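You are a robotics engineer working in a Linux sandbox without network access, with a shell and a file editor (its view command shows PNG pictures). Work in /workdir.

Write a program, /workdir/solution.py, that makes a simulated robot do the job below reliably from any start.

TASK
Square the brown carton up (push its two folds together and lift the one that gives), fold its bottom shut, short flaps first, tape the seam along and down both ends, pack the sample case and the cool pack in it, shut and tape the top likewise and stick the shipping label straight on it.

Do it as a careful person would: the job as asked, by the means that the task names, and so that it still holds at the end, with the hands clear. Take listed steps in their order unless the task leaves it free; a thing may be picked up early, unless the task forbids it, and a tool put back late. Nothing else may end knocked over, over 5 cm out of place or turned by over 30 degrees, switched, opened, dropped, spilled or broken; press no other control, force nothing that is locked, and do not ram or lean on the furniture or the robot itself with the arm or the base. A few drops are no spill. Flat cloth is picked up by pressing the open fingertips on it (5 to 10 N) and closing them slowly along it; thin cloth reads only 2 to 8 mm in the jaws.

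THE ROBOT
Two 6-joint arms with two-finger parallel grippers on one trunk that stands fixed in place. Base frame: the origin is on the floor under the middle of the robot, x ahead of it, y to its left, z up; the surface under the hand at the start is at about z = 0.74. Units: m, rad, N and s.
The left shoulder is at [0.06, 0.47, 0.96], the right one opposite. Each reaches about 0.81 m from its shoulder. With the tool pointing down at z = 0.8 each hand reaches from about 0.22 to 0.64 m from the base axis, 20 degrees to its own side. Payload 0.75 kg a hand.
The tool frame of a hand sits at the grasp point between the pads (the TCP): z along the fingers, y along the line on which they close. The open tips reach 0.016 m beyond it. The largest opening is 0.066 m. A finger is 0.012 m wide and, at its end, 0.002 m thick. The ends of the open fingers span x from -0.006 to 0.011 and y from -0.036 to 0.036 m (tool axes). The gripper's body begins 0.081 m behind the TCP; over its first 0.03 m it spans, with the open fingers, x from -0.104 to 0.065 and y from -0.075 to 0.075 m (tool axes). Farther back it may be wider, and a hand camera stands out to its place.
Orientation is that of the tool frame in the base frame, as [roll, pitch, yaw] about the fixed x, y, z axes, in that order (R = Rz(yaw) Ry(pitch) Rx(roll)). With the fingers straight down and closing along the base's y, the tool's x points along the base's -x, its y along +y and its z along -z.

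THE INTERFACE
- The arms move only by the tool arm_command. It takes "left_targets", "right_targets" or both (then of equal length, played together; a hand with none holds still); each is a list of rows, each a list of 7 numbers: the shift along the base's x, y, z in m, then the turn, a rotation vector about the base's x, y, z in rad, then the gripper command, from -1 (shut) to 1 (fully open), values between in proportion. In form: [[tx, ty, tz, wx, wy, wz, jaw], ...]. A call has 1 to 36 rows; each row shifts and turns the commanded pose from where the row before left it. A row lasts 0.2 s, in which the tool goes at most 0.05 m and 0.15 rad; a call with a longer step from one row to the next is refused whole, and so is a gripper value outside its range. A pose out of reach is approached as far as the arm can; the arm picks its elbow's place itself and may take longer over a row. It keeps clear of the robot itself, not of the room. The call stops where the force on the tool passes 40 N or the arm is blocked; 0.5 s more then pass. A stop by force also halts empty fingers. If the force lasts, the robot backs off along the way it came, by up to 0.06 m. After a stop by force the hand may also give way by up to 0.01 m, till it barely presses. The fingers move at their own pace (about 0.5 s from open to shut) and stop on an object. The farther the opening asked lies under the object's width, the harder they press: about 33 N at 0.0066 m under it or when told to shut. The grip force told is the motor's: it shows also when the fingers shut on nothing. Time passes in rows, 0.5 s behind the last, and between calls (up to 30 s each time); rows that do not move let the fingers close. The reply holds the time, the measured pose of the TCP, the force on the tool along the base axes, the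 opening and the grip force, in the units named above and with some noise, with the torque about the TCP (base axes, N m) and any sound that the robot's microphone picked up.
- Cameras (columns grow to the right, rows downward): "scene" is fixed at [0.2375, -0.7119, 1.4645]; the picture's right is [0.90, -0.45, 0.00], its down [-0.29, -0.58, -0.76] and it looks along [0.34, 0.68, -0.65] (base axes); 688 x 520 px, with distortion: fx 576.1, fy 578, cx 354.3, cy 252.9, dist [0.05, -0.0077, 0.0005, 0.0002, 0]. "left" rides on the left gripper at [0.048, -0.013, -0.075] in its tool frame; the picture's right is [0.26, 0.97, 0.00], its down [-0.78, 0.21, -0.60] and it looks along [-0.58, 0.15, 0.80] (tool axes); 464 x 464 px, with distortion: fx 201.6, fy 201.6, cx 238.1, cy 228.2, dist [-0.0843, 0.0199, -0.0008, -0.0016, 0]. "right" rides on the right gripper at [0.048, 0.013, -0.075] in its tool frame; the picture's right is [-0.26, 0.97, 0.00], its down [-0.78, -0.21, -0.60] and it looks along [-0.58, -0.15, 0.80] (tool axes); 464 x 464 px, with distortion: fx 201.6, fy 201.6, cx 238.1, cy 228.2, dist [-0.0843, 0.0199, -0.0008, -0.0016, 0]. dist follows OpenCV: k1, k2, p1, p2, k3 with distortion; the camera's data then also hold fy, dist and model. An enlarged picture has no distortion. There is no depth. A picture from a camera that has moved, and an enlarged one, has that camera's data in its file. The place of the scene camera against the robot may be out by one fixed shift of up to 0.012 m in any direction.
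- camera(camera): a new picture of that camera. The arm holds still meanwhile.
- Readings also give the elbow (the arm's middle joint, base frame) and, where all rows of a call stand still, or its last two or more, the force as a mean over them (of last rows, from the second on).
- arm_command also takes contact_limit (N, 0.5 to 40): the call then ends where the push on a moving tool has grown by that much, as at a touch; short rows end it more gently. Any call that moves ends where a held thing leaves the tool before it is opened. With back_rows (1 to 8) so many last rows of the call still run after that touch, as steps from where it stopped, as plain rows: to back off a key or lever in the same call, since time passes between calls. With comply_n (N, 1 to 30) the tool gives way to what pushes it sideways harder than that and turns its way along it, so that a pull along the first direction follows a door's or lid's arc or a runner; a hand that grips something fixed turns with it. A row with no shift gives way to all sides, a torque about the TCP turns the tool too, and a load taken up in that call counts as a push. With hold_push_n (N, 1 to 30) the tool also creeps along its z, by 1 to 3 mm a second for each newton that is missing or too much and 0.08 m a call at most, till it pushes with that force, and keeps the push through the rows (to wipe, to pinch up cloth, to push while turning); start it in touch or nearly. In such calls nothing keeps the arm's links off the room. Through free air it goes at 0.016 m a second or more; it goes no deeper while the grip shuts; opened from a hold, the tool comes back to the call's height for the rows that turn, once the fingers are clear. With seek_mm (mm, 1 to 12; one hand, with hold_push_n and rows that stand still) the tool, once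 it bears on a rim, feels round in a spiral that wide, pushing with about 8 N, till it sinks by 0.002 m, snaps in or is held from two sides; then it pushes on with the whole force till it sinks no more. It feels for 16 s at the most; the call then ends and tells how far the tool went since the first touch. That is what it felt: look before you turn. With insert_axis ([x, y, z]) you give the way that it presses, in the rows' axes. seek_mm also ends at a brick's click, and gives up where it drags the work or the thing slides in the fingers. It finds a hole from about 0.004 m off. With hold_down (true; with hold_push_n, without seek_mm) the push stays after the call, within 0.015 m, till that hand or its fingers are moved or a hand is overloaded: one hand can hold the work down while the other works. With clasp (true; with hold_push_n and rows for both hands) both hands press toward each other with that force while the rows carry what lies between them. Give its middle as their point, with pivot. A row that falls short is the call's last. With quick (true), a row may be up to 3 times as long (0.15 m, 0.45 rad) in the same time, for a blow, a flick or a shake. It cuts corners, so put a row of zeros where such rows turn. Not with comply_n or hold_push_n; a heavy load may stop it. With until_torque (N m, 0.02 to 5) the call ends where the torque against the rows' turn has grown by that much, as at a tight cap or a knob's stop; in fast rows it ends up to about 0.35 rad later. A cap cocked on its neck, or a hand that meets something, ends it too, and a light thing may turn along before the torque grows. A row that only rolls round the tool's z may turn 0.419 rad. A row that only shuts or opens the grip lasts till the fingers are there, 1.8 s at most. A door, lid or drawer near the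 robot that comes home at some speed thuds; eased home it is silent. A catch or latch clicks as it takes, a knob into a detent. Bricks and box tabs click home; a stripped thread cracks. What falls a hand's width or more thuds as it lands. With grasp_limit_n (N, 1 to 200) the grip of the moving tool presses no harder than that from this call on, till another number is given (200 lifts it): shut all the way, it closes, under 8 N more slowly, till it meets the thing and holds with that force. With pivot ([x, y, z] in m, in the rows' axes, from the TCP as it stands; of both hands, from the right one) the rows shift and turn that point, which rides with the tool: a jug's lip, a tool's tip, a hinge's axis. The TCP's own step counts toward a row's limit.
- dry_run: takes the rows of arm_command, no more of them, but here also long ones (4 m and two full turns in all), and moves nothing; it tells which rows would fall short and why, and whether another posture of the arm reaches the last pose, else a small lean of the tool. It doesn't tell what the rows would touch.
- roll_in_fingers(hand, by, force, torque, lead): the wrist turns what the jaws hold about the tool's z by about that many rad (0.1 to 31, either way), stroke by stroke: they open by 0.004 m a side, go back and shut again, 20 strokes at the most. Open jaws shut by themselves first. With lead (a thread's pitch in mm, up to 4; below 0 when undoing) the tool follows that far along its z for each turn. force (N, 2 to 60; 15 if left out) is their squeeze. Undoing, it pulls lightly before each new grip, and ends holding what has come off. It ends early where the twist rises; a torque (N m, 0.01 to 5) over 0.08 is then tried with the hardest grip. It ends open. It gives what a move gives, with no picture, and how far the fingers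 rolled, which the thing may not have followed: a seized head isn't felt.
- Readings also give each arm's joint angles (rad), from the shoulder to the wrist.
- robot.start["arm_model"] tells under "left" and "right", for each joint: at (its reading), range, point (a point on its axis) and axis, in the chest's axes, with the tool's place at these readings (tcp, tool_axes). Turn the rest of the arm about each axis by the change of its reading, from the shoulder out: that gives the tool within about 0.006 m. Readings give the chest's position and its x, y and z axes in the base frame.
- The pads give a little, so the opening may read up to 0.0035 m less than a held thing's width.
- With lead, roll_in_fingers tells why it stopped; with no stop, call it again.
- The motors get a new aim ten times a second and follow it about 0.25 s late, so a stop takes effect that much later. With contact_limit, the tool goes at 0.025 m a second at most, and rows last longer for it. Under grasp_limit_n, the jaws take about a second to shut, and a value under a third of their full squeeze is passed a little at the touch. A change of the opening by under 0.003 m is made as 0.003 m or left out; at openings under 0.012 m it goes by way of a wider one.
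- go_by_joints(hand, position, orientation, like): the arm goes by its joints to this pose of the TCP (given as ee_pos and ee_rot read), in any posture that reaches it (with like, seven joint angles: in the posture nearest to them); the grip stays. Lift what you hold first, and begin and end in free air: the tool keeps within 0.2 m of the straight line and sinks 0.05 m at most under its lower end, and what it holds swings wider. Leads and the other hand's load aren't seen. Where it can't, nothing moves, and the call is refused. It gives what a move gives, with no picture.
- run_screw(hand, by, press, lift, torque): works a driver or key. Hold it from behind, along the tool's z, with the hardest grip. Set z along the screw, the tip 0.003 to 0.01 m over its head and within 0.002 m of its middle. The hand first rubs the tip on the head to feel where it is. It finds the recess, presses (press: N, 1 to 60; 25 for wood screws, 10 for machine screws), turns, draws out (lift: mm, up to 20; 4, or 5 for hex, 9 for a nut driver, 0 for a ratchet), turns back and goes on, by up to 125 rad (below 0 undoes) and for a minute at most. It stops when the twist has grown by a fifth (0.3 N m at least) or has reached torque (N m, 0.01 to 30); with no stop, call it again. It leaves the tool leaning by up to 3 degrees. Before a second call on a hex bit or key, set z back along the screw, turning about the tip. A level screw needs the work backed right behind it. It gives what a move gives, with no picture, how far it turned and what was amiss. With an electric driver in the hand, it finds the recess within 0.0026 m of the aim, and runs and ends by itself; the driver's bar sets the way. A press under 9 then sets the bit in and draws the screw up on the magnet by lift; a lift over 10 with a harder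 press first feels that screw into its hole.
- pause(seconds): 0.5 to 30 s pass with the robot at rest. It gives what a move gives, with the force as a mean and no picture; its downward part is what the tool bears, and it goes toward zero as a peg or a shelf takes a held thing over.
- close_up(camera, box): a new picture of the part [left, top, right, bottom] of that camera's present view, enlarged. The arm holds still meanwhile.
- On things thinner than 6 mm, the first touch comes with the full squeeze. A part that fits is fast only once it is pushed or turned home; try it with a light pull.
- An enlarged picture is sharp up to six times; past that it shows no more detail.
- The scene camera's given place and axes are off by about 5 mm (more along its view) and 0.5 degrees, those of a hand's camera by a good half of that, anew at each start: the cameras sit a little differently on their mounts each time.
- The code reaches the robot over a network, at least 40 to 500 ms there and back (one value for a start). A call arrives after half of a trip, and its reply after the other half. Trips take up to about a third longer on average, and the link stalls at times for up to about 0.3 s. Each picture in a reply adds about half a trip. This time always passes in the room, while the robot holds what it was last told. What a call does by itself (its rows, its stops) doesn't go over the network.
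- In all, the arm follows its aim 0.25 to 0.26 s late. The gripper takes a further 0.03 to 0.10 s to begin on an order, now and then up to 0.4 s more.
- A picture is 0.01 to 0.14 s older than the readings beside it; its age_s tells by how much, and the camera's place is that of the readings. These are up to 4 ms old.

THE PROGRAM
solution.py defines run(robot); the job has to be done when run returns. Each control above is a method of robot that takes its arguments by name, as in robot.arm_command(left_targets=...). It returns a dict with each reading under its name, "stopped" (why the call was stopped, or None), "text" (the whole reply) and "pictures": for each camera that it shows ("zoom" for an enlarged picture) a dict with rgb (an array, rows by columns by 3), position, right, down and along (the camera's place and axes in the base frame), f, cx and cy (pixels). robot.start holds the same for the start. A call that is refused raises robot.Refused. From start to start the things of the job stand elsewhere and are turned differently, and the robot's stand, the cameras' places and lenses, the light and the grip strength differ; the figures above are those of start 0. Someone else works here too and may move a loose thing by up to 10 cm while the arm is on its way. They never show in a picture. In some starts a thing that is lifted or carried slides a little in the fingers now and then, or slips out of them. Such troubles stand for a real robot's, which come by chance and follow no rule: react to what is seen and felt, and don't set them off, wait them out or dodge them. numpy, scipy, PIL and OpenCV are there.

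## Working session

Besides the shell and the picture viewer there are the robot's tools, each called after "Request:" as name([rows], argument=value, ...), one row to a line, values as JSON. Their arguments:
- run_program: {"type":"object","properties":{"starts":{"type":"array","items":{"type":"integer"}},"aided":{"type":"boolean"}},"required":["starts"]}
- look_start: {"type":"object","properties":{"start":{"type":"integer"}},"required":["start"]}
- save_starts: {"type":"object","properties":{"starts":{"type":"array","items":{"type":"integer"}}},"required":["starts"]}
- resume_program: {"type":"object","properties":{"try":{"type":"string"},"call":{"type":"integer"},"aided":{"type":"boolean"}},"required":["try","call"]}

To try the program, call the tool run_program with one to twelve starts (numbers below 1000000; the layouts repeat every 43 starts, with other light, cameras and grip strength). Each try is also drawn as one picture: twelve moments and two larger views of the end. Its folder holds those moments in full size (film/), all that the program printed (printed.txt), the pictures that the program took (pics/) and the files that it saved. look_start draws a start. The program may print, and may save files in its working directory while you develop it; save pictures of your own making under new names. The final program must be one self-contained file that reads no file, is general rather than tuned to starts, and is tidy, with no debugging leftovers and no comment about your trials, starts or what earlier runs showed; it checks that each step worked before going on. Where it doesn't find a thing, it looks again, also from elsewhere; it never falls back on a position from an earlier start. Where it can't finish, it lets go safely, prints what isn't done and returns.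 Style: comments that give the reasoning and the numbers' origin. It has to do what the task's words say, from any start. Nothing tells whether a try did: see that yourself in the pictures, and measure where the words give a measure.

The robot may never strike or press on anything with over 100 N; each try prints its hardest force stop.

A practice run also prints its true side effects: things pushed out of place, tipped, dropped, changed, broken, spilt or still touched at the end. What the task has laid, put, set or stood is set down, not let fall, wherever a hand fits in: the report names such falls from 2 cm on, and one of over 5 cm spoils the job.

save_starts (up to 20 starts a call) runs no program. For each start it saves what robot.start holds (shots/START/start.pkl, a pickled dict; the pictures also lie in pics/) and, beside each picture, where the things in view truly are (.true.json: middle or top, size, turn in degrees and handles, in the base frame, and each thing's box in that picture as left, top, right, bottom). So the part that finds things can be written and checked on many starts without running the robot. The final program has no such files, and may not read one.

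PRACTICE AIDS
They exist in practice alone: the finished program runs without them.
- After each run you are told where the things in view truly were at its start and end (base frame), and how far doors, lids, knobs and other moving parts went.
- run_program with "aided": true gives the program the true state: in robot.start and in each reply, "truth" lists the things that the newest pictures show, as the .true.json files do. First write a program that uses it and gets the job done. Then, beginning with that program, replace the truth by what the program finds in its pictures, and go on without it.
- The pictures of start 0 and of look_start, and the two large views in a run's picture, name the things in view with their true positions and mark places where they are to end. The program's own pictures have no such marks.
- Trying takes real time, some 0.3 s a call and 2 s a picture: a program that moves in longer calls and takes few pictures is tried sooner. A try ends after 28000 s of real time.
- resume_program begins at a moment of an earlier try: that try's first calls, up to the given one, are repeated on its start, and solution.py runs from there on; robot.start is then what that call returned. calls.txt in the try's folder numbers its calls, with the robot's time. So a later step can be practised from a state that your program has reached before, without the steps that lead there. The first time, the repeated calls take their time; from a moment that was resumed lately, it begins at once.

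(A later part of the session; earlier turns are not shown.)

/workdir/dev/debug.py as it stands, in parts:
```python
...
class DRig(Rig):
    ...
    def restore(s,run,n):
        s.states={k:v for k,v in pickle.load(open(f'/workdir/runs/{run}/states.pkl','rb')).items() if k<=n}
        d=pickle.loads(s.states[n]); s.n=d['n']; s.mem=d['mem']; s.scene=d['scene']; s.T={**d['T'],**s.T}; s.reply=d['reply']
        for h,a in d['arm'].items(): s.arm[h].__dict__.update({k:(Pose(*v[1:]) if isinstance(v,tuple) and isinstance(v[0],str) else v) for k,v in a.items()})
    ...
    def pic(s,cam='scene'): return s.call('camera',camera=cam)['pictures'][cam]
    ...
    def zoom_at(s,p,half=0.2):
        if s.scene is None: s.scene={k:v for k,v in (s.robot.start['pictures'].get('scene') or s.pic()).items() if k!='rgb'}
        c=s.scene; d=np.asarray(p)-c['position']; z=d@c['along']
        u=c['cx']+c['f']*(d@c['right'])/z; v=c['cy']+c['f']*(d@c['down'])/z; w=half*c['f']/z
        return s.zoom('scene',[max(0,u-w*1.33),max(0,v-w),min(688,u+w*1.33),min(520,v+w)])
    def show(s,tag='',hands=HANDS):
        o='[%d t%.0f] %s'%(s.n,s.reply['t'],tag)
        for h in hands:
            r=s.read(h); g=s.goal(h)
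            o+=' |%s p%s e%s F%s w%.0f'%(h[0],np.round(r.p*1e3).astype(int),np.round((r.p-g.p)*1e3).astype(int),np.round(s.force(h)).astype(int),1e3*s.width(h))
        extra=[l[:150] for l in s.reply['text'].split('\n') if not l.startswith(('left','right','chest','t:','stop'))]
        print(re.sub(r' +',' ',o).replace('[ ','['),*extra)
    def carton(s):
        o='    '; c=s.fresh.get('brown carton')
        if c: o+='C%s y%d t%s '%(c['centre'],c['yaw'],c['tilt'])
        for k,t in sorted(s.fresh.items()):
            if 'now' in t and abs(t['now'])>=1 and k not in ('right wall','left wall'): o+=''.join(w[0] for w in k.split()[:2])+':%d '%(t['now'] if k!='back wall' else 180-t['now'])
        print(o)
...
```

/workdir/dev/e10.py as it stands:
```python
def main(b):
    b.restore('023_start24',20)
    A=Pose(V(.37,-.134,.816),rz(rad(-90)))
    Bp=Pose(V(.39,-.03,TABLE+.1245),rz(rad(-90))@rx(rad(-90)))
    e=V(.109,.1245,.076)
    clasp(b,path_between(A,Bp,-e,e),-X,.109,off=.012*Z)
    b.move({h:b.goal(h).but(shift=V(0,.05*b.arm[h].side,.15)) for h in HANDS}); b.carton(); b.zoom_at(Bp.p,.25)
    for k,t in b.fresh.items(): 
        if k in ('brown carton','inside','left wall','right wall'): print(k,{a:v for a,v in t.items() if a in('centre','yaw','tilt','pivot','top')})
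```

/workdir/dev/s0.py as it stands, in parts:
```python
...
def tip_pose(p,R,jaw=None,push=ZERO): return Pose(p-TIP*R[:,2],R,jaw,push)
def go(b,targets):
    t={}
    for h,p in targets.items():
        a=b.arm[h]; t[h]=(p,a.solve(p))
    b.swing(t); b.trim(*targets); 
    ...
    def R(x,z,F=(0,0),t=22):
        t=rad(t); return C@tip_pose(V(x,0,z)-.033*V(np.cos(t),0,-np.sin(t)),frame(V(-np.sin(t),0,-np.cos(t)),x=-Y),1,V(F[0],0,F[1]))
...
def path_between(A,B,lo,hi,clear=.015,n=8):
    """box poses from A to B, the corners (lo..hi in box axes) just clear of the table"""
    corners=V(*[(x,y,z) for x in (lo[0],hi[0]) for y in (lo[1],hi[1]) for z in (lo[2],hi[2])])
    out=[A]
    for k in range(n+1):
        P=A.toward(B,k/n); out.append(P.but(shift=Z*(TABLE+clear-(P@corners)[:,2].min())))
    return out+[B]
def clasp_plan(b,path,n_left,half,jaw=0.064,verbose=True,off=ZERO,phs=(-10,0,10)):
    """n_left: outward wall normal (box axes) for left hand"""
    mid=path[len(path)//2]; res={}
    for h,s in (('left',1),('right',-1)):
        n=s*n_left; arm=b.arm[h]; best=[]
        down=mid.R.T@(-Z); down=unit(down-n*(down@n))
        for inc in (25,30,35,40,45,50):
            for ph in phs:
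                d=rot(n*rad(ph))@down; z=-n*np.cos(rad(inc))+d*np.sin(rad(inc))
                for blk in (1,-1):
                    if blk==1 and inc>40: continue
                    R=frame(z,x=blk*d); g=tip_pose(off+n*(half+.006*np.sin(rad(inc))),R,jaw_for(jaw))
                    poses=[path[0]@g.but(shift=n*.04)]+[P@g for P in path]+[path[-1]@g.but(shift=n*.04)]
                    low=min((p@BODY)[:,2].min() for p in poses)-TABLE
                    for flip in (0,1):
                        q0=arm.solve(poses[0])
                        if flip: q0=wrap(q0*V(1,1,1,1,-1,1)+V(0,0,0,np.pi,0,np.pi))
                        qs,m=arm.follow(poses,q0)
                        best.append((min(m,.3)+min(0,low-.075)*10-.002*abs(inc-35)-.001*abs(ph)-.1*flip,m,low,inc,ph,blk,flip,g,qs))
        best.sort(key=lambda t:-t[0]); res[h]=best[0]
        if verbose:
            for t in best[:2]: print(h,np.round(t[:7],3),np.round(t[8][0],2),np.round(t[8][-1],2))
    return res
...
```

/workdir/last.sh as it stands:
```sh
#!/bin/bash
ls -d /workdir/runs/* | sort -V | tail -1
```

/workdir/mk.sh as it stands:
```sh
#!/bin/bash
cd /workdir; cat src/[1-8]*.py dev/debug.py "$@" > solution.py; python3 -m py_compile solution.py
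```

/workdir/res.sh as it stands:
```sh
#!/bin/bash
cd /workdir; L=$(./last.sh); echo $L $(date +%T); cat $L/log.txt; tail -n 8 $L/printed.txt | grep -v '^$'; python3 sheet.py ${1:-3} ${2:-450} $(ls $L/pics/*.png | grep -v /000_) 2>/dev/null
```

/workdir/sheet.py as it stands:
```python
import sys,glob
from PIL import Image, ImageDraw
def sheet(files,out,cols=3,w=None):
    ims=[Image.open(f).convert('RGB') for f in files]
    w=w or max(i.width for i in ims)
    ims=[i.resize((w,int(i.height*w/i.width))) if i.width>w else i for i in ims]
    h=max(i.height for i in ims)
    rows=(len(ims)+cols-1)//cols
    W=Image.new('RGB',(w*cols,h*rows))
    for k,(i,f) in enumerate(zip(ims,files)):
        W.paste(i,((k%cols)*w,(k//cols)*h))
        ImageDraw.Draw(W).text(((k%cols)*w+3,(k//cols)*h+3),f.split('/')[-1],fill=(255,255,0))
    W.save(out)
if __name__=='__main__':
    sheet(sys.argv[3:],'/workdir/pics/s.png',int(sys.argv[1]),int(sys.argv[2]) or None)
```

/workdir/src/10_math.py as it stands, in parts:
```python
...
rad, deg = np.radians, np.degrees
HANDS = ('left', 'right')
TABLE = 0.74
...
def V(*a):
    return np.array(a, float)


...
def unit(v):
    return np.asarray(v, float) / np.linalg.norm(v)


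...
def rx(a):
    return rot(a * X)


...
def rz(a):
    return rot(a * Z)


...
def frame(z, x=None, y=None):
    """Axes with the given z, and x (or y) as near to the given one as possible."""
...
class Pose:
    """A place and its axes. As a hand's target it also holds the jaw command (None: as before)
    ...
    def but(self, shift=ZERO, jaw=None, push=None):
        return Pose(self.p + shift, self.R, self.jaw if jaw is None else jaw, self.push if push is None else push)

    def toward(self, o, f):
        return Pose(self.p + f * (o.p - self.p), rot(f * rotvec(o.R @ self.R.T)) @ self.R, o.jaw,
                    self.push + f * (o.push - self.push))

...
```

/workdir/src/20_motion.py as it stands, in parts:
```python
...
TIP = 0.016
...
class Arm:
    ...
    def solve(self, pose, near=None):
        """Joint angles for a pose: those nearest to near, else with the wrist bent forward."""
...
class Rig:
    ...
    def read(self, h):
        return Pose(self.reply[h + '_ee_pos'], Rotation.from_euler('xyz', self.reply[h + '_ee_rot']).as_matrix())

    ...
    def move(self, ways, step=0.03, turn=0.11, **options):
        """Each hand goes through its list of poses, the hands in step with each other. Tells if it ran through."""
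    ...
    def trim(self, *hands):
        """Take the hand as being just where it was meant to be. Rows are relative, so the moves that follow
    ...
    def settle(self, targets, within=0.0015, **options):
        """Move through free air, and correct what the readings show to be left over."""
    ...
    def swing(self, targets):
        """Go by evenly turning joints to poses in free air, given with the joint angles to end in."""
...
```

```bash
cd /workdir && ./res.sh
```

```text
/workdir/runs/027_start24 07:31:29
left [ 0.099  0.278  0.068 35.    10.     1.     1.   ] [ 0.85  0.55  2.04 -0.56 -0.58 -0.39] [ 0.37  0.77  1.53 -1.92 -1.46  1.89]
left [ 0.064  0.286  0.063 35.     0.     1.     1.   ] [ 0.89  0.57  2.08 -0.32 -0.68 -0.72] [ 0.38  0.7   1.6  -1.94 -1.35  1.75]
right [ 0.27   0.333  0.076 50.     0.    -1.     0.   ] [ 0.22  0.24  2.67  2.38  0.82 -0.81] [0.31 0.69 1.49 0.89 1.52 1.86]
right [  0.26    0.359   0.08   50.    -10.     -1.      0.   ] [ 0.2   0.18  2.6   2.08  0.67 -0.42] [0.3  0.78 1.4  0.93 1.66 1.97]
[25 t61] pre |l p[364 4 836] e[-1 -2 1] F[0 -1 -3] w64 |r p[360 -274 837] e[-1 -1 0] F[-2 0 -3] w66
[26 t62] clasped |l p[365 -12 842] e[0 -4 6] F[-5 15 7] w64 |r p[361 -265 834] e[0 -7 -3] F[-4 -13 3] w66
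    bw:91 
[27 t66] mid |l p[393 41 917] e[3 -2 3] F[-4 10 0] w64 |r p[385 -204 917] e[-4 2 -1] F[-6 -9 -2] w66
    bw:104 
[29 t69] end |l p[407 86 874] e[-3 -9 4] F[-3 6 1] w64 |r p[404 -148 876] e[-6 6 3] F[-3 -6 3] w66
    C[0.288, -0.04, 0.863] y-108 t82 bw:113 ft:1 
[31 t71] open |l p[406 132 869] e[-3 -3 -1] F[4 -2 -4] w64 |r p[410 -197 869] e[0 -3 -4] F[7 2 -3] w66
    C[0.283, -0.016, 0.864] y-108 t90 bw:97 
    C[0.283, -0.016, 0.864] y-108 t90 bw:97 
brown carton {'centre': [0.283, -0.016, 0.864], 'yaw': -108.0, 'tilt': 90}
inside {'top': [0.354, -0.039, 0.909], 'yaw': -108.0}
left wall {'centre': [0.388, 0.073, 0.864], 'pivot': [0.46, 0.058, 0.864]}
right wall {'centre': [0.324, -0.131, 0.864], 'pivot': [0.253, -0.117, 0.864]}
```

View /workdir/pics/s.png

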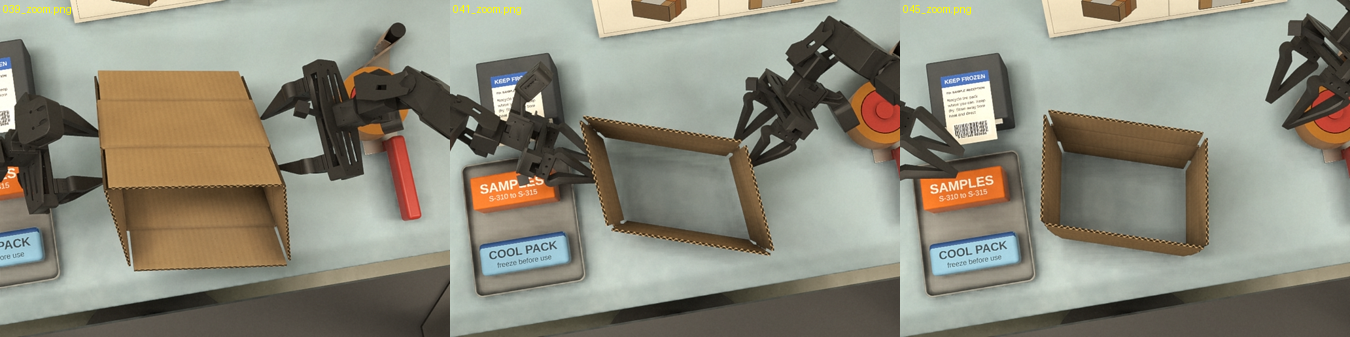

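```bash
cd /workdir && sed -i 's/for blk in (1,-1):/for blk in (1,):/' dev/s0.py && ./mk.sh dev/s0.py dev/e10.py
```

```text
(no output)
```

Request:
resume_program(try="023_start24", call=20, aided=true)

```text
start 24: the program ran to its end; ended at 73 s after 13 calls; force stops 0; side effects: none; picture: runs/028_start24/film.png
truly, at the start (base frame, m): brown carton middle [0.367, -0.028, 0.742], turned -90.0 degrees; sample case middle [0.414, 0.22, 0.771], turned -90.0 degrees; brown carton inside top [0.322, -0.028, 0.816], turned -90.0 degrees; cool pack middle [0.31, 0.22, 0.761], turned -90.0 degrees; shipping label middle [0.536, 0.19, 0.815], turned -90.0 degrees; brown carton left wall middle [0.367, 0.005, 0.748], turned to 2.0 degrees (shut 90.0, open 0.0); brown carton left bottom flap middle [0.283, 0.005, 0.748], turned to 0.0 degrees (shut 90.0, open 0.0); brown carton front bottom flap middle [0.279, -0.028, 0.742], turned to 0.0 degrees (shut 90.0, open 0.0); brown carton back wall middle [0.367, -0.173, 0.751], turned to 178.0 degrees (shut 90.0, open 0.0); brown carton left top flap middle [0.451, 0.005, 0.748], turned to 0.0 degrees (shut 90.0, open 0.0); brown carton back bottom flap middle [0.279, -0.173, 0.751], turned to 0.0 degrees (shut 90.0, open 0.0); brown carton front top flap middle [0.455, -0.028, 0.742], turned to 0.0 degrees (shut 90.0, open 0.0); brown carton back top flap middle [0.455, -0.173, 0.751], turned to 0.0 degrees (shut 90.0, open 0.0); cold goods tray middle [0.362, 0.22, 0.748], turned -90.0 degrees; label feeder middle [0.562, 0.19, 0.777], turned -90.0 degrees; red tape gun middle [0.407, -0.4, 0.769], turned 0.0 degrees
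truly, at the end (base frame, m): brown carton middle [0.333, -0.029, 0.864], turned -67.0 degrees; sample case middle [0.414, 0.22, 0.771], turned -90.0 degrees; brown carton inside top [0.402, -0.001, 0.909], turned -67.0 degrees; cool pack middle [0.31, 0.22, 0.761], turned -90.0 degrees; shipping label middle [0.536, 0.19, 0.815], turned -90.0 degrees; brown carton right bottom flap middle [0.448, -0.129, 0.948], turned to 0.0 degrees (shut 90.0, open 0.0); brown carton left bottom flap middle [0.367, 0.069, 0.948], turned to 0.0 degrees (shut 90.0, open 0.0); brown carton right wall middle [0.448, -0.129, 0.864], turned to 66.2 degrees (shut 90.0, open 0.0); brown carton left wall middle [0.367, 0.069, 0.864], turned to 66.2 degrees (shut 90.0, open 0.0); brown carton back bottom flap middle [0.482, -0.03, 0.952], turned to 0.0 degrees (shut 90.0, open 0.0); brown carton front bottom flap middle [0.333, -0.029, 0.952], turned to 0.1 degrees (shut 90.0, open 0.0); brown carton right top flap middle [0.448, -0.129, 0.78], turned to -0.0 degrees (shut 90.0, open 0.0); brown carton back wall middle [0.482, -0.03, 0.864], turned to 113.8 degrees (shut 90.0, open 0.0); brown carton left top flap middle [0.367, 0.069, 0.78], turned to -0.0 degrees (shut 90.0, open 0.0); cold goods tray middle [0.362, 0.22, 0.748], turned -90.0 degrees; red tape gun middle [0.407, -0.4, 0.769], turned 0.0 degrees
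truly, parts that move: brown carton left wall turns from 90 (shut) to 0 (open) degrees: 2 at the start, 2 to 91.7 on the way, 66.2 at the end; brown carton left bottom flap turns from 90 (shut) to 0 (open) degrees: 0 at the start, 0 to 0 on the way, 0 at the end; brown carton front bottom flap turns from 90 (shut) to 0 (open) degrees: 0 at the start, 0 to 0.1 on the way, 0.1 at the end; brown carton back wall turns from 90 (shut) to 0 (open) degrees: 178 at the start, 88.3 to 178 on the way, 113.8 at the end; brown carton left top flap turns from 90 (shut) to 0 (open) degrees: 0 at the start, 0 to 0 on the way, -0 at the end; brown carton back bottom flap turns from 90 (shut) to 0 (open) degrees: 0 at the start, 0 to 0 on the way, 0 at the end; brown carton front top flap turns from 90 (shut) to 0 (open) degrees: 0 at the start, 0 to 0.8 on the way, 0.7 at the end; brown carton back top flap turns from 90 (shut) to 0 (open) degrees: 0 at the start, 0 to 0.3 on the way, 0.3 at the end
```

```bash
cd /workdir && ./res.sh
```

```text
/workdir/runs/028_start24 07:32:21
left [ 0.099  0.278  0.068 35.    10.     1.     1.   ] [ 0.85  0.55  2.04 -0.56 -0.58 -0.39] [ 0.37  0.77  1.53 -1.92 -1.46  1.89]
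left [ 0.064  0.286  0.063 35.     0.     1.     1.   ] [ 0.89  0.57  2.08 -0.32 -0.68 -0.72] [ 0.38  0.7   1.6  -1.94 -1.35  1.75]
right [  0.148   0.268   0.076  40.    -10.      1.      1.   ] [ 0.08  0.3   2.55 -1.23 -0.89 -0.42] [ 0.26  0.74  1.55 -2.07 -1.56  1.87]
right [ 0.122  0.383  0.068 40.     0.     1.     1.   ] [ 0.08  0.35  2.61 -1.04 -1.   -0.74] [ 0.27  0.66  1.63 -2.09 -1.45  1.74]
[25 t61] pre |l p[361 6 834] e[-4 0 -2] F[3 -5 -4] w64 |r p[363 -273 838] e[-1 1 2] F[0 1 2] w66
[26 t62] clasped |l p[359 -14 840] e[-6 -6 5] F[-4 11 6] w64 |r p[362 -260 835] e[-2 -1 -2] F[-3 -7 4] w66
    bw:91 
[27 t66] mid |l p[380 34 918] e[-10 -9 3] F[-5 5 1] w64 |r p[384 -200 914] e[-6 7 -2] F[-5 -3 0] w66
    bw:69 
[29 t69] end |l p[402 84 875] e[-8 -11 5] F[-5 4 2] w64 |r p[402 -145 873] e[-8 10 3] F[-3 -2 2] w66
    C[0.333, -0.029, 0.864] y-67 t90 bw:65 
[31 t71] open |l p[407 137 868] e[-3 1 -2] F[6 -4 -3] w64 |r p[406 -197 866] e[-5 -2 -4] F[7 2 -4] w66
    C[0.333, -0.029, 0.864] y-67 t90 bw:66 
    C[0.333, -0.029, 0.864] y-67 t90 bw:66 
brown carton {'centre': [0.333, -0.029, 0.864], 'yaw': -67.0, 'tilt': 90}
inside {'top': [0.402, -0.001, 0.909], 'yaw': -67.0}
right wall {'centre': [0.448, -0.129, 0.864], 'pivot': [0.375, -0.126, 0.864]}
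left wall {'centre': [0.367, 0.069, 0.864], 'pivot': [0.439, 0.066, 0.864]}
```

View /workdir/pics/s.png

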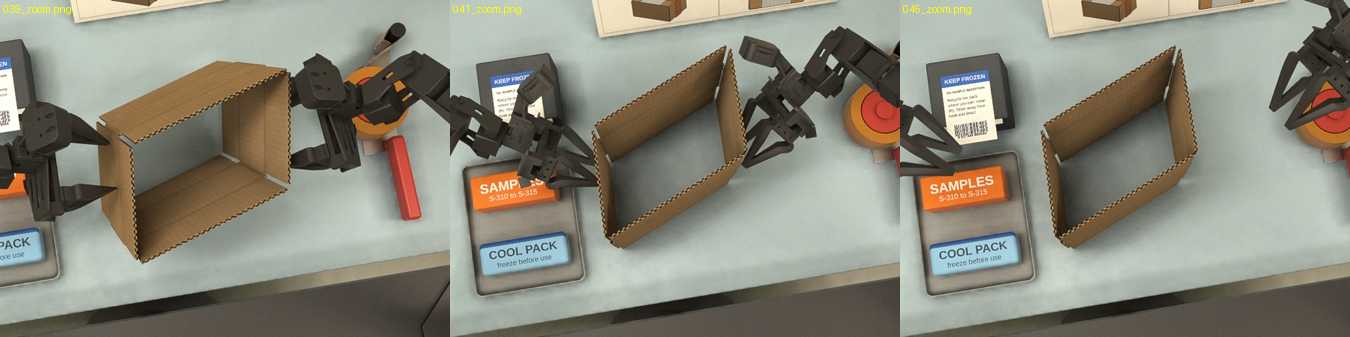

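```bash
cd /workdir && cat > dev/e10.py <<'EOF'
def main(b):
    b.restore('023_start24',20)
    A=Pose(V(.37,-.134,.816),rz(rad(-90)))
    Bp=Pose(V(.39,-.03,TABLE+.1245),rz(rad(-90))@rx(rad(-90)))
    e=V(.109,.1245,.076); path=path_between(A,Bp,-e,e); n_left=-X; force=6
    pl=clasp_plan(b,path,n_left,.109,off=.012*Z,verbose=False); N=dict(left=n_left,right=-n_left); G={h:pl[h][7] for h in HANDS}
    pre={h:path[0]@G[h].but(shift=N[h]*.04) for h in HANDS}
    up={h:pre[h].but(shift=.12*Z) for h in HANDS}
    b.swing({h:(up[h],b.arm[h].solve(up[h],pl[h][8][0])) for h in HANDS}); b.trim(*HANDS)
    b.settle({h:[pre[h],path[0]@G[h].but(shift=N[h]*.015)] for h in HANDS}); b.show('pre')
    def rel(P):
        o='   '
        for h in HANDS:
            if h+' wall' in b.fresh:
                t=b.fresh[h+' wall']; o+=h+str(np.round(1e3*P.R.T@(b.read(h)@(TIP*Z)-V(*t['centre']))))+' ax'+str(P.R.T@V(*t['axis']))+' piv'+str(np.round(1e3*P.R.T@(V(*t['pivot'])-V(*t['centre']))))+' %.0f '%t['now']
        print(o)
    rel(A)
    for i,P in enumerate([path[0],path[0].toward(path[1],.5)]+[path[k].toward(path[k+1],f) for k in (1,2,3) for f in (0,.5)]+[path[4]]):
        b.move({h:P@G[h].but(push=-N[h]*force) for h in HANDS},step=.005,turn=.04); b.show(''); rel(P)
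        if i in (1,5): b.zoom_at(P.p,.2); b.pic('left'); b.pic('right')
EOF
./mk.sh dev/s0.py dev/e10.py
```

```text
(no output)
```

Request:
resume_program(try="023_start24", call=20, aided=true)

```text
start 24: the program ran to its end; ended at 72 s after 20 calls; force stops 0; side effects: shipper right is still touched; shipper left is still touched; shipper right bottom is still touched; picture: runs/029_start24/film.png
truly, at the start (base frame, m): brown carton middle [0.367, -0.028, 0.742], turned -90.0 degrees; sample case middle [0.414, 0.22, 0.771], turned -90.0 degrees; brown carton inside top [0.322, -0.028, 0.816], turned -90.0 degrees; cool pack middle [0.31, 0.22, 0.761], turned -90.0 degrees; shipping label middle [0.536, 0.19, 0.815], turned -90.0 degrees; brown carton left wall middle [0.367, 0.005, 0.748], turned to 2.0 degrees (shut 90.0, open 0.0); brown carton left bottom flap middle [0.283, 0.005, 0.748], turned to 0.0 degrees (shut 90.0, open 0.0); brown carton front bottom flap middle [0.279, -0.028, 0.742], turned to 0.0 degrees (shut 90.0, open 0.0); brown carton back wall middle [0.367, -0.173, 0.751], turned to 178.0 degrees (shut 90.0, open 0.0); brown carton left top flap middle [0.451, 0.005, 0.748], turned to 0.0 degrees (shut 90.0, open 0.0); brown carton back bottom flap middle [0.279, -0.173, 0.751], turned to 0.0 degrees (shut 90.0, open 0.0); brown carton front top flap middle [0.455, -0.028, 0.742], turned to 0.0 degrees (shut 90.0, open 0.0); brown carton back top flap middle [0.455, -0.173, 0.751], turned to 0.0 degrees (shut 90.0, open 0.0); cold goods tray middle [0.362, 0.22, 0.748], turned -90.0 degrees; label feeder middle [0.562, 0.19, 0.777], turned -90.0 degrees; red tape gun middle [0.407, -0.4, 0.769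], turned 0.0 degrees
truly, at the end (base frame, m): brown carton middle [0.341, -0.09, 0.823], turned -87.0 degrees; sample case middle [0.414, 0.22, 0.771], turned -90.0 degrees; brown carton inside top [0.344, -0.091, 0.91], turned -87.0 degrees; cool pack middle [0.31, 0.22, 0.761], turned -90.0 degrees; shipping label middle [0.536, 0.19, 0.815], turned -90.0 degrees; brown carton right wall middle [0.387, -0.202, 0.884], turned to 85.0 degrees (shut 90.0, open 0.0); brown carton left wall middle [0.376, 0.012, 0.886], turned to 85.0 degrees (shut 90.0, open 0.0); brown carton right bottom flap middle [0.317, -0.206, 0.929], turned to -0.0 degrees (shut 90.0, open 0.0); brown carton left bottom flap middle [0.306, 0.008, 0.932], turned to -0.0 degrees (shut 90.0, open 0.0); brown carton left top flap middle [0.446, 0.016, 0.841], turned to -0.0 degrees (shut 90.0, open 0.0); brown carton right top flap middle [0.457, -0.198, 0.839], turned to -0.0 degrees (shut 90.0, open 0.0); brown carton back wall middle [0.422, -0.1, 0.947], turned to 95.0 degrees (shut 90.0, open 0.0); brown carton back bottom flap middle [0.348, -0.104, 0.995], turned to 0.0 degrees (shut 90.0, open 0.0); brown carton back top flap middle [0.495, -0.096, 0.9], turned to 0.0 degrees (shut 90.0, open 0.0); brown carton front bottom flap middle [0.267, -0.095, 0.871], turned to 0.1 degrees (shut 90.0, open 0.0); brown carton front top flap middle [0.414, -0.086, 0.775], turned to 0.1 degrees (shut 90.0, open 0.0)
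truly, parts that move: brown carton left wall turns from 90 (shut) to 0 (open) degrees: 2 at the start, 2 to 91.7 on the way, 85 at the end; brown carton left bottom flap turns from 90 (shut) to 0 (open) degrees: 0 at the start, 0 to 0 on the way, -0 at the end; brown carton front bottom flap turns from 90 (shut) to 0 (open) degrees: 0 at the start, 0 to 0.1 on the way, 0.1 at the end; brown carton back wall turns from 90 (shut) to 0 (open) degrees: 178 at the start, 88.3 to 178 on the way, 95 at the end; brown carton left top flap turns from 90 (shut) to 0 (open) degrees: 0 at the start, 0 to 0 on the way, -0 at the end; brown carton back bottom flap turns from 90 (shut) to 0 (open) degrees: 0 at the start, 0 to 0 on the way, 0 at the end; brown carton front top flap turns from 90 (shut) to 0 (open) degrees: 0 at the start, 0 to 0.1 on the way, 0.1 at the end; brown carton back top flap turns from 90 (shut) to 0 (open) degrees: 0 at the start, 0 to 0 on the way, 0 at the end
```

```bash
cd /workdir && ./res.sh
```

```text
/workdir/runs/029_start24 07:33:48
[25 t61] pre |l p[362 7 833] e[-3 1 -2] F[3 -5 -4] w64 |r p[361 -274 834] e[-3 0 -2] F[-1 0 2] w66
   left[-21.  -3.  10.] ax[-0. -1.  0.] piv[-1.  0. 73.] 92 right[22. -2. 10.] ax[-0. -1.  0.] piv[  1.  -0. -73.] 92 
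[26 t62] |l p[358 -14 840] e[-7 -6 5] F[-4 9 2] w64 |r p[361 -260 834] e[-3 -1 -2] F[-3 -6 3] w66
   left[-1. -8. 17.] ax[ 0.01 -1.    0.  ] piv[ 1. -0. 73.] 91 right[ 4. -7. 10.] ax[ 0.01 -1.    0.  ] piv[ -1.   0. -73.] 91 
[27 t63] |l p[359 -14 843] e[-6 -5 0] F[4 1 -6] w64 |r p[361 -259 842] e[-3 0 -2] F[2 -3 -4] w66
   left[-1. -8. 17.] ax[ 0.01 -1.    0.  ] piv[ 1. -0. 73.] 90 right[ 5. -7.  9.] ax[ 0.01 -1.    0.  ] piv[ -1.   0. -73.] 90 
[31 t64] |l p[358 -14 849] e[-7 -5 -2] F[2 1 -6] w64 |r p[362 -259 849] e[-2 0 -2] F[1 -6 -4] w66
   left[-1. -8. 16.] ax[ 0.01 -1.    0.  ] piv[ 1. -0. 72.] 89 right[ 5. -7. 10.] ax[ 0.01 -1.    0.  ] piv[ -1.   0. -73.] 89 
[32 t66] |l p[359 -7 861] e[-9 -5 -2] F[0 4 -5] w64 |r p[365 -252 862] e[-3 1 -2] F[0 -4 -4] w66
   left[-2. -8. 16.] ax[ 0.03   -1.005   0.0015] piv[ 3. -0. 72.] 87 right[ 5. -7.  9.] ax[ 0.03   -1.005   0.0015] piv[ -3.   0. -73.] 87 
[33 t67] |l p[364 0 870] e[-7 -5 -3] F[0 4 -5] w64 |r p[367 -245 874] e[-3 1 -1] F[0 -4 -4] w66
   left[-2. -8. 15.] ax[ 0.02   -0.9982 -0.0048] piv[ 2. -1. 72.] 87 right[ 4. -9. 10.] ax[ 0.02   -0.9982 -0.0048] piv[ -2.   0. -72.] 87 
[34 t68] |l p[366 7 881] e[-8 -4 -2] F[-1 3 -4] w64 |r p[370 -238 884] e[-5 2 0] F[0 -4 -4] w66
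   left[-1. -7. 13.] ax[ 0.02   -0.9999 -0.0107] piv[ 4.  0. 72.] 87 right[ 4. -9.  9.] ax[ 0.02   -0.9999 -0.0107] piv[ -4.   1. -72.] 87 
[38 t70] |l p[371 13 892] e[-7 -5 -1] F[-1 4 -4] w64 |r p[375 -232 895] e[-3 1 1] F[-3 -5 -2] w66
   left[-2. -7. 12.] ax[ 0.03   -0.997  -0.0233] piv[ 4. -2. 72.] 86 right[  4. -10.   8.] ax[ 0.03   -0.997  -0.0233] piv[ -4.   2. -72.] 86 
[39 t71] |l p[373 19 899] e[-7 -5 -1] F[-1 4 -4] w64 |r p[378 -226 900] e[-2 1 -1] F[-3 -7 0] w66
   left[-1. -6. 12.] ax[ 0.04   -1.0018 -0.0139] piv[ 6. -0. 72.] 85 right[  4. -10.   8.] ax[ 0.04   -1.0018 -0.0139] piv[ -6.   2. -73.] 85 
[40 t72] |l p[378 26 907] e[-6 -4 1] F[-2 5 -3] w64 |r p[381 -219 906] e[-3 1 -1] F[-4 -6 0] w66
   left[-1. -5. 11.] ax[ 0.05   -0.9984 -0.0177] piv[ 7. -1. 73.] 85 right[  4. -11.   7.] ax[ 0.05   -0.9984 -0.0177] piv[ -7.   0. -72.] 85 
```

View /workdir/pics/s.png

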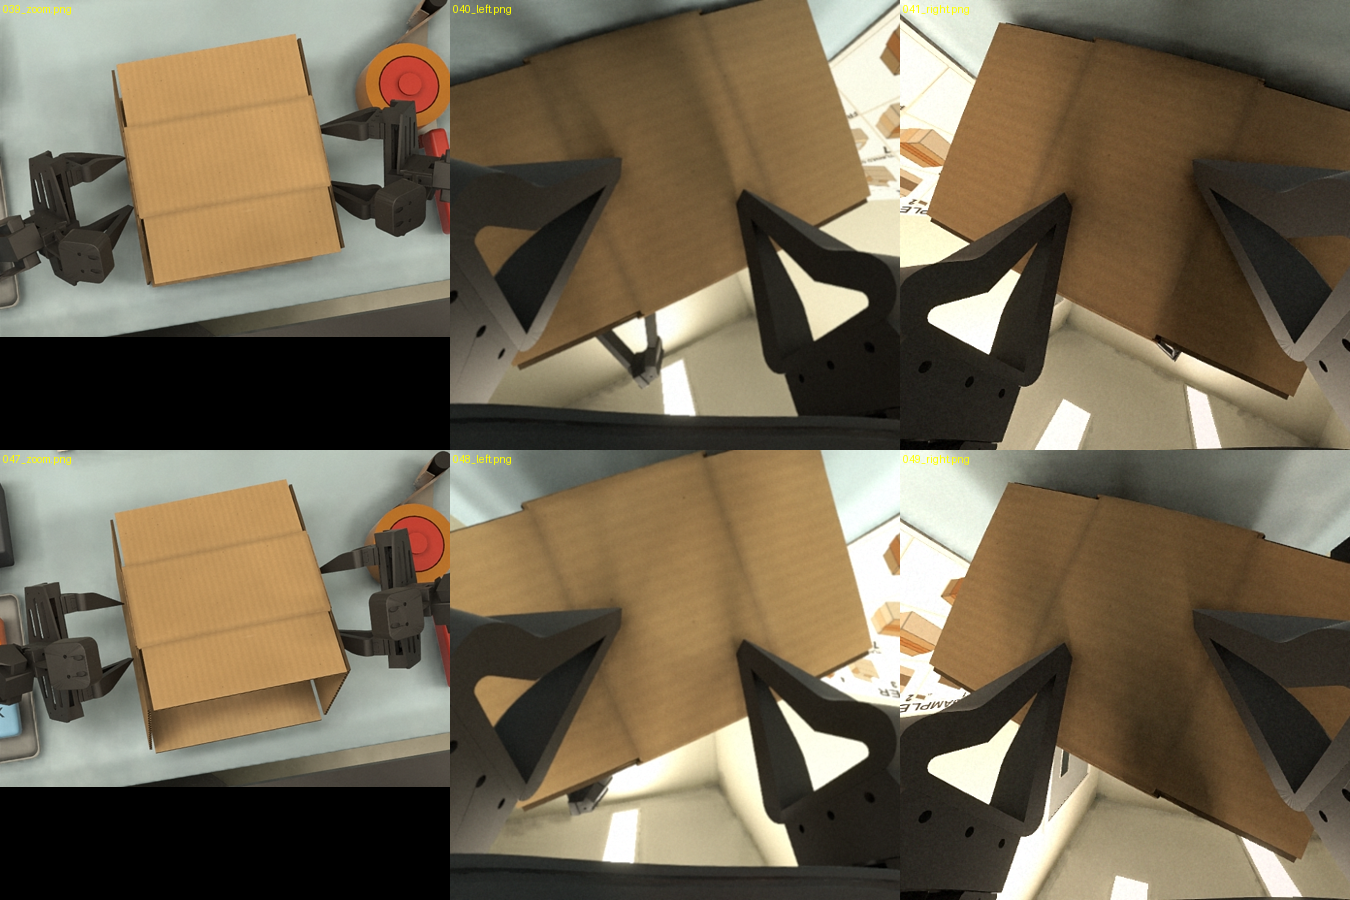

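```bash
cd /workdir && python3 - <<'EOF'
s=open('dev/e10.py').read()
a=s.index('    for i,P in enumerate')
s=s[:a]+'''    def seg(Ps,step,turn,force):
        b.move({h:[P@G[h].but(push=-N[h]*force) for P in Ps] for h in HANDS},step=step,turn=turn); b.show(''); rel(Ps[-1])
    seg(path[:1],.005,.04,6)
    for k in (1,3,5,7): seg(path[k:k+3],.005,.04,6)
    print('back fast')
    for k in (7,5,3,1): seg(path[k:k+3][::-1],.02,.08,6)
    b.zoom_at(A.p,.2)
'''
open('dev/e10.py','w').write(s)
EOF
./mk.sh dev/s0.py dev/e10.py
```

```text
(no output)
```

Request:
resume_program(try="023_start24", call=20, aided=true)

```text
start 24: the program ran to its end; ended at 82 s after 15 calls; force stops 0; side effects: none; picture: runs/030_start24/film.png
truly, at the start (base frame, m): brown carton middle [0.367, -0.028, 0.742], turned -90.0 degrees; sample case middle [0.414, 0.22, 0.771], turned -90.0 degrees; brown carton inside top [0.322, -0.028, 0.816], turned -90.0 degrees; cool pack middle [0.31, 0.22, 0.761], turned -90.0 degrees; shipping label middle [0.536, 0.19, 0.815], turned -90.0 degrees; brown carton left wall middle [0.367, 0.005, 0.748], turned to 2.0 degrees (shut 90.0, open 0.0); brown carton left bottom flap middle [0.283, 0.005, 0.748], turned to 0.0 degrees (shut 90.0, open 0.0); brown carton front bottom flap middle [0.279, -0.028, 0.742], turned to 0.0 degrees (shut 90.0, open 0.0); brown carton back wall middle [0.367, -0.173, 0.751], turned to 178.0 degrees (shut 90.0, open 0.0); brown carton left top flap middle [0.451, 0.005, 0.748], turned to 0.0 degrees (shut 90.0, open 0.0); brown carton back bottom flap middle [0.279, -0.173, 0.751], turned to 0.0 degrees (shut 90.0, open 0.0); brown carton front top flap middle [0.455, -0.028, 0.742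], turned to 0.0 degrees (shut 90.0, open 0.0); brown carton back top flap middle [0.455, -0.173, 0.751], turned to 0.0 degrees (shut 90.0, open 0.0); cold goods tray middle [0.362, 0.22, 0.748], turned -90.0 degrees; label feeder middle [0.562, 0.19, 0.777], turned -90.0 degrees; red tape gun middle [0.407, -0.4, 0.769], turned 0.0 degrees
truly, at the end (base frame, m): brown carton middle [0.322, -0.134, 0.864], turned -68.0 degrees; sample case middle [0.414, 0.22, 0.771], turned -90.0 degrees; brown carton inside top [0.39, -0.106, 0.909], turned -68.0 degrees; cool pack middle [0.31, 0.22, 0.761], turned -90.0 degrees; shipping label middle [0.536, 0.19, 0.815], turned -90.0 degrees; brown carton left wall middle [0.356, -0.034, 0.864], turned to 68.1 degrees (shut 90.0, open 0.0); brown carton left top flap middle [0.356, -0.034, 0.78], turned to -0.0 degrees (shut 90.0, open 0.0); brown carton right wall middle [0.436, -0.232, 0.864], turned to 68.1 degrees (shut 90.0, open 0.0); brown carton left bottom flap middle [0.356, -0.034, 0.948], turned to 0.0 degrees (shut 90.0, open 0.0); brown carton right top flap middle [0.435, -0.232, 0.78], turned to -0.0 degrees (shut 90.0, open 0.0); brown carton right bottom flap middle [0.435, -0.232, 0.948], turned to 0.0 degrees (shut 90.0, open 0.0); brown carton front top flap middle [0.322, -0.134, 0.776], turned to 0.8 degrees (shut 90.0, open 0.0); brown carton front bottom flap middle [0.322, -0.134, 0.952], turned to 0.1 degrees (shut 90.0, open 0.0); brown carton back wall middle [0.47, -0.131, 0.864], turned to 111.9 degrees (shut 90.0, open 0.0); brown carton back top flap middle [0.47, -0.131, 0.776], turned to -0.1 degrees (shut 90.0, open 0.0); red tape gun middle [0.407, -0.4, 0.769], turned 0.0 degrees
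truly, parts that move: brown carton left wall turns from 90 (shut) to 0 (open) degrees: 2 at the start, 2 to 91.7 on the way, 68.1 at the end; brown carton left bottom flap turns from 90 (shut) to 0 (open) degrees: 0 at the start, 0 to 0 on the way, 0 at the end; brown carton front bottom flap turns from 90 (shut) to 0 (open) degrees: 0 at the start, 0 to 0.1 on the way, 0.1 at the end; brown carton back wall turns from 90 (shut) to 0 (open) degrees: 178 at the start, 88.3 to 178 on the way, 111.9 at the end; brown carton left top flap turns from 90 (shut) to 0 (open) degrees: 0 at the start, 0 to 0 on the way, -0 at the end; brown carton back bottom flap turns from 90 (shut) to 0 (open) degrees: 0 at the start, 0 to 0 on the way, 0 at the end; brown carton front top flap turns from 90 (shut) to 0 (open) degrees: 0 at the start, 0 to 1.3 on the way, 0.8 at the end; brown carton back top flap turns from 90 (shut) to 0 (open) degrees: 0 at the start, -0.1 to 0 on the way, -0.1 at the end
```

```bash
cd /workdir && ./res.sh
```

```text
/workdir/runs/030_start24 07:35:02
[25 t61] pre |l p[363 8 835] e[-2 1 -1] F[3 -5 -4] w64 |r p[363 -273 838] e[-1 1 2] F[0 0 2] w66
   left[-21.  -2.  11.] ax[-0. -1.  0.] piv[-1.  0. 73.] 92 right[20.  0. 14.] ax[-0. -1.  0.] piv[  1.  -0. -73.] 92 
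[26 t62] |l p[359 -14 842] e[-5 -6 6] F[-4 11 5] w64 |r p[362 -260 835] e[-2 -1 -1] F[-4 -8 4] w66
   left[-1. -7. 18.] ax[ 0.01 -1.    0.  ] piv[ 0.  0. 73.] 91 right[ 5. -6. 11.] ax[ 0.01 -1.    0.  ] piv[  0.   0. -73.] 91 
[27 t65] |l p[371 12 893] e[-7 -6 0] F[-1 5 -4] w64 |r p[374 -232 892] e[-3 1 -2] F[-1 -6 -4] w66
   left[-1. -6. 14.] ax[ 0.04   -1.0008 -0.0141] piv[ 6. -1. 72.] 86 right[  4. -11.   9.] ax[ 0.04   -1.0008 -0.0141] piv[ -5.   1. -72.] 86 
[28 t68] |l p[380 33 920] e[-10 -11 6] F[-4 4 1] w64 |r p[382 -199 916] e[-8 8 1] F[-4 -3 0] w66
   left[ 2. -0. 26.] ax[ 0.19   -0.891   0.4101] piv[ 9. 32. 64.] 67 right[  9. -55. -17.] ax[ 0.19   -0.891   0.4101] piv[ -9. -31. -65.] 67 
[29 t71] |l p[390 58 917] e[-11 -11 5] F[-6 4 1] w64 |r p[393 -170 912] e[-9 11 0] F[-4 -3 1] w66
   left[  2. -20.  32.] ax[ 0.09   -0.9826  0.1364] piv[ 8. 11. 71.] 65 right[  4. -44. -35.] ax[ 0.09   -0.9826  0.1364] piv[ -8. -11. -71.] 65 
[30 t74] |l p[399 83 891] e[-10 -13 6] F[-5 3 2] w64 |r p[402 -145 888] e[-8 10 3] F[-5 -4 2] w66
   left[ -4. -22.  32.] ax[ 0. -1.  0.] piv[ 2.  0. 73.] 64 right[  4. -19. -55.] ax[ 0. -1.  0.] piv[ -3.  -0. -73.] 64 
back fast
[31 t76] |l p[389 59 913] e[-12 -10 2] F[7 -3 -3] w64 |r p[391 -171 912] e[-11 10 -1] F[6 2 -2] w66
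   left[ -3. -30.  34.] ax[ 0.01   -0.9315  0.3642] piv[ 3. 26. 68.] 66 right[  4. -59. -43.] ax[ 0.01   -0.9315  0.3642] piv[ -2. -27. -68.] 66 
[32 t78] |l p[379 33 917] e[-11 -11 3] F[5 -3 -3] w64 |r p[381 -198 914] e[-9 9 -1] F[6 1 -2] w66
   left[ -4. -21.  41.] ax[ 0.     -0.7071  0.7071] piv[ 1. 52. 52.] 67 right[  4. -76. -19.] ax[ 0.     -0.7071  0.7071] piv[ -2. -52. -52.] 67 
[33 t80] |l p[365 6 901] e[-13 -12 8] F[3 -1 1] w64 |r p[366 -225 894] e[-11 8 0] F[5 1 -3] w66
   left[-3.  0. 31.] ax[ 0.     -0.3827  0.9239] piv[ 0. 67. 28.] 68 right[  6. -73.  -9.] ax[ 0.     -0.3827  0.9239] piv[ -0. -67. -28.] 68 
[34 t82] |l p[350 -19 856] e[-14 -10 5] F[1 -1 2] w64 |r p[355 -252 850] e[-9 7 -2] F[1 0 2] w66
   left[ -2.  -1. -15.] ax[0. 0. 1.] piv[ 1. 72.  0.] 68 right[  7. -75. -23.] ax[0. 0. 1.] piv[ -1. -73.   0.] 68 
```

```bash
cd /workdir && cat > dev/e10.py <<'EOF'
def main(b):
    b.restore('023_start24',20)
    A=Pose(V(.37,-.134,.816),rz(rad(-90))); force=6; off=V(0,-.035,0)
    N=dict(left=-X,right=X); inc=rad(35)
    def G(h,c,roll,out=0,f=0):
        R=A.R@rx(rad(roll))@frame(-N[h]*np.cos(inc)-Z*np.sin(inc),x=-Z)
        return tip_pose(c+A.R@N[h]*(.109+.006*np.sin(inc)+out),R,-1,-A.R@N[h]*f)
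    c0=A@off
    go(b,{h:G(h,c0+.12*Z,15,.04) for h in HANDS})
    b.settle({h:[G(h,c0,15,.04),G(h,c0,15,.015)] for h in HANDS}); b.show('pre')
    def rel():
        o='   '
        for h in HANDS:
            if h+' wall' in b.fresh:
                t=b.fresh[h+' wall']; ax=V(*t['axis']); w=unit(V(*t['pivot'])-V(*t['centre']))*(1 if h=='left' else -1); d=1e3*(b.read(h)@(TIP*Z)-V(*t['centre']))
                o+=h+' ax%.0f w%.0f n%.0f'%(d@ax,d@w,d@np.cross(ax,w))+' tilt %.0f'%deg(np.arcsin(np.clip(ax[2],-1,1)))+' sh%.0f '%t['now']
        print(o)
    rel()
    b.move({h:G(h,c0,15,0,force) for h in HANDS},step=.005); b.show('in'); rel()
    for k,(dz,roll) in enumerate(((.02,10),(.05,0),(.08,-10),(.105,-20),(.12,-30))):
        c=c0+V(.004*k,.02*k,dz); b.move({h:G(h,c,roll,0,force) for h in HANDS},step=.01,turn=.06); b.show(''); rel()
    b.zoom_at(c,.2)
    c[2]=TABLE+.1595
    b.move({h:G(h,c,-30,0,force) for h in HANDS},step=.01,turn=.06); b.show(''); rel()
    b.move({h:[G(h,c,-30),G(h,c,-30,.04),G(h,c+.15*Z,-30,.08)] for h in HANDS},step=.02); b.show(''); rel(); b.carton()
    b.zoom_at(c,.2)
EOF
./mk.sh dev/s0.py dev/e10.py
```

```text
(no output)
```

Request:
resume_program(try="023_start24", call=20, aided=true)

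```text
start 24: the program ran to its end; ended at 73 s after 12 calls; force stops 0; side effects: none; picture: runs/031_start24/film.png
truly, at the start (base frame, m): brown carton middle [0.367, -0.028, 0.742], turned -90.0 degrees; sample case middle [0.414, 0.22, 0.771], turned -90.0 degrees; brown carton inside top [0.322, -0.028, 0.816], turned -90.0 degrees; cool pack middle [0.31, 0.22, 0.761], turned -90.0 degrees; shipping label middle [0.536, 0.19, 0.815], turned -90.0 degrees; brown carton left wall middle [0.367, 0.005, 0.748], turned to 2.0 degrees (shut 90.0, open 0.0); brown carton left bottom flap middle [0.283, 0.005, 0.748], turned to 0.0 degrees (shut 90.0, open 0.0); brown carton front bottom flap middle [0.279, -0.028, 0.742], turned to 0.0 degrees (shut 90.0, open 0.0); brown carton back wall middle [0.367, -0.173, 0.751], turned to 178.0 degrees (shut 90.0, open 0.0); brown carton left top flap middle [0.451, 0.005, 0.748], turned to 0.0 degrees (shut 90.0, open 0.0); brown carton back bottom flap middle [0.279, -0.173, 0.751], turned to 0.0 degrees (shut 90.0, open 0.0); brown carton front top flap middle [0.455, -0.028, 0.742], turned to 0.0 degrees (shut 90.0, open 0.0); brown carton back top flap middle [0.455, -0.173, 0.751], turned to 0.0 degrees (shut 90.0, open 0.0); cold goods tray middle [0.362, 0.22, 0.748], turned -90.0 degrees; label feeder middle [0.562, 0.19, 0.777], turned -90.0 degrees; red tape gun middle [0.407, -0.4, 0.769], turned 0.0 degrees
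truly, at the end (base frame, m): brown carton middle [0.308, -0.048, 0.742], turned -96.0 degrees; sample case middle [0.414, 0.22, 0.771], turned -90.0 degrees; brown carton inside top [0.264, -0.044, 0.816], turned -96.0 degrees; cool pack middle [0.31, 0.22, 0.761], turned -90.0 degrees; shipping label middle [0.536, 0.19, 0.815], turned -90.0 degrees; brown carton right top flap middle [0.38, -0.166, 0.816], turned to 0.0 degrees (shut 90.0, open 0.0); brown carton back top flap middle [0.395, -0.063, 0.89], turned to 0.1 degrees (shut 90.0, open 0.0); brown carton left wall middle [0.319, 0.055, 0.816], turned to 87.5 degrees (shut 90.0, open 0.0); brown carton right wall middle [0.297, -0.158, 0.816], turned to 87.5 degrees (shut 90.0, open 0.0); brown carton left top flap middle [0.402, 0.046, 0.816], turned to 0.0 degrees (shut 90.0, open 0.0); brown carton back wall middle [0.307, -0.054, 0.89], turned to 92.5 degrees (shut 90.0, open 0.0); brown carton left bottom flap middle [0.236, 0.064, 0.816], turned to -0.0 degrees (shut 90.0, open 0.0); brown carton back bottom flap middle [0.22, -0.045, 0.89], turned to 0.2 degrees (shut 90.0, open 0.0); brown carton right bottom flap middle [0.213, -0.149, 0.816], turned to -0.0 degrees (shut 90.0, open 0.0); cold goods tray middle [0.362, 0.22, 0.748], turned -90.0 degrees; red tape gun middle [0.407, -0.4, 0.769], turned 0.0 degrees
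truly, parts that move: brown carton left wall turns from 90 (shut) to 0 (open) degrees: 2 at the start, 2 to 91.7 on the way, 87.5 at the end; brown carton left bottom flap turns from 90 (shut) to 0 (open) degrees: 0 at the start, 0 to 0 on the way, -0 at the end; brown carton front bottom flap turns from 90 (shut) to 0 (open) degrees: 0 at the start, 0 to 0.1 on the way, 0.1 at the end; brown carton back wall turns from 90 (shut) to 0 (open) degrees: 178 at the start, 88.3 to 178 on the way, 92.5 at the end; brown carton left top flap turns from 90 (shut) to 0 (open) degrees: 0 at the start, 0 to 0 on the way, 0 at the end; brown carton back bottom flap turns from 90 (shut) to 0 (open) degrees: 0 at the start, 0 to 0.2 on the way, 0.2 at the end; brown carton front top flap turns from 90 (shut) to 0 (open) degrees: 0 at the start, 0 to 6.8 on the way, 6.8 at the end; brown carton back top flap turns from 90 (shut) to 0 (open) degrees: 0 at the start, 0 to 0.1 on the way, 0.1 at the end
```

```bash
cd /workdir && ./res.sh
```

```text
/workdir/runs/031_start24 07:36:38
  STOP 22 right hand out of reach, approached as far as the arm can: row 4 (row 4: joint 6 at its end (1 is at the shoulder); short by 0.006 m and 0.0 rad)
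[22 t59] pre |l p[334 31 827] e[0 0 0] F[0 0 1] w0 |r p[331 -298 832] e[0 0 0] F[-2 0 1] w0
   left ax34 w3 n45 tilt 0 sh92 right ax36 w6 n-45 tilt 0 sh92 
  STOP 23 right hand out of reach, approached as far as the arm can: row 6 (row 6: joint 6 at its end (1 is at the shoulder); short by 0.006 m and 0.017 rad)
[23 t61] in |l p[324 -5 829] e[0 0 0] F[-2 4 2] w0 |r p[333 -270 829] e[0 0 0] F[-3 -1 2] w0
   left ax44 w5 n9 tilt 0 sh92 right ax34 w4 n-17 tilt 0 sh92 
[24 t62] |l p[334 -9 840] e[1 -1 -5] F[0 6 -4] w0 |r p[333 -259 845] e[0 0 0] F[-2 -7 -5] w0
   left ax44 w8 n4 tilt 2 sh90 right ax37 w11 n-7 tilt 2 sh90 
[25 t63] |l p[337 10 870] e[-2 -2 -5] F[0 7 -5] w0 |r p[338 -240 874] e[-1 0 -1] F[-1 -5 -4] w0
   left ax42 w7 n4 tilt 14 sh90 right ax37 w13 n-5 tilt 14 sh90 
[26 t65] |l p[343 29 901] e[-2 -2 -4] F[0 5 -4] w0 |r p[344 -220 905] e[-1 0 0] F[-1 -7 -5] w0
   left ax40 w6 n4 tilt 29 sh90 right ax37 w14 n-5 tilt 29 sh90 
[27 t66] |l p[348 50 927] e[-2 -2 -3] F[0 4 -4] w0 |r p[349 -199 930] e[-1 1 1] F[-5 -8 -1] w0
   left ax39 w6 n4 tilt 41 sh90 right ax38 w16 n-4 tilt 41 sh90 
[28 t68] |l p[357 69 943] e[1 -2 -1] F[-5 7 0] w0 |r p[353 -178 945] e[-3 1 1] F[-5 -8 -1] w0
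   left ax37 w7 n3 tilt 51 sh90 right ax38 w15 n-3 tilt 51 sh90 
[30 t69] |l p[357 71 907] e[2 0 0] F[1 5 2] w0 |r p[353 -177 911] e[-2 3 3] F[1 -5 3] w0
   left ax34 w3 n4 tilt 44 sh88 right ax30 w12 n-4 tilt 44 sh88 
[31 t72] |l p[357 152 1053] e[2 0 -5] F[0 -1 -3] w0 |r p[355 -259 1058] e[0 0 1] F[1 0 -3] w0
   left ax-25 w222 n102 tilt 0 sh88 right ax-62 w240 n-66 tilt 0 sh88 
    C[0.308, -0.048, 0.742] y-96 t0 bw:87 
```

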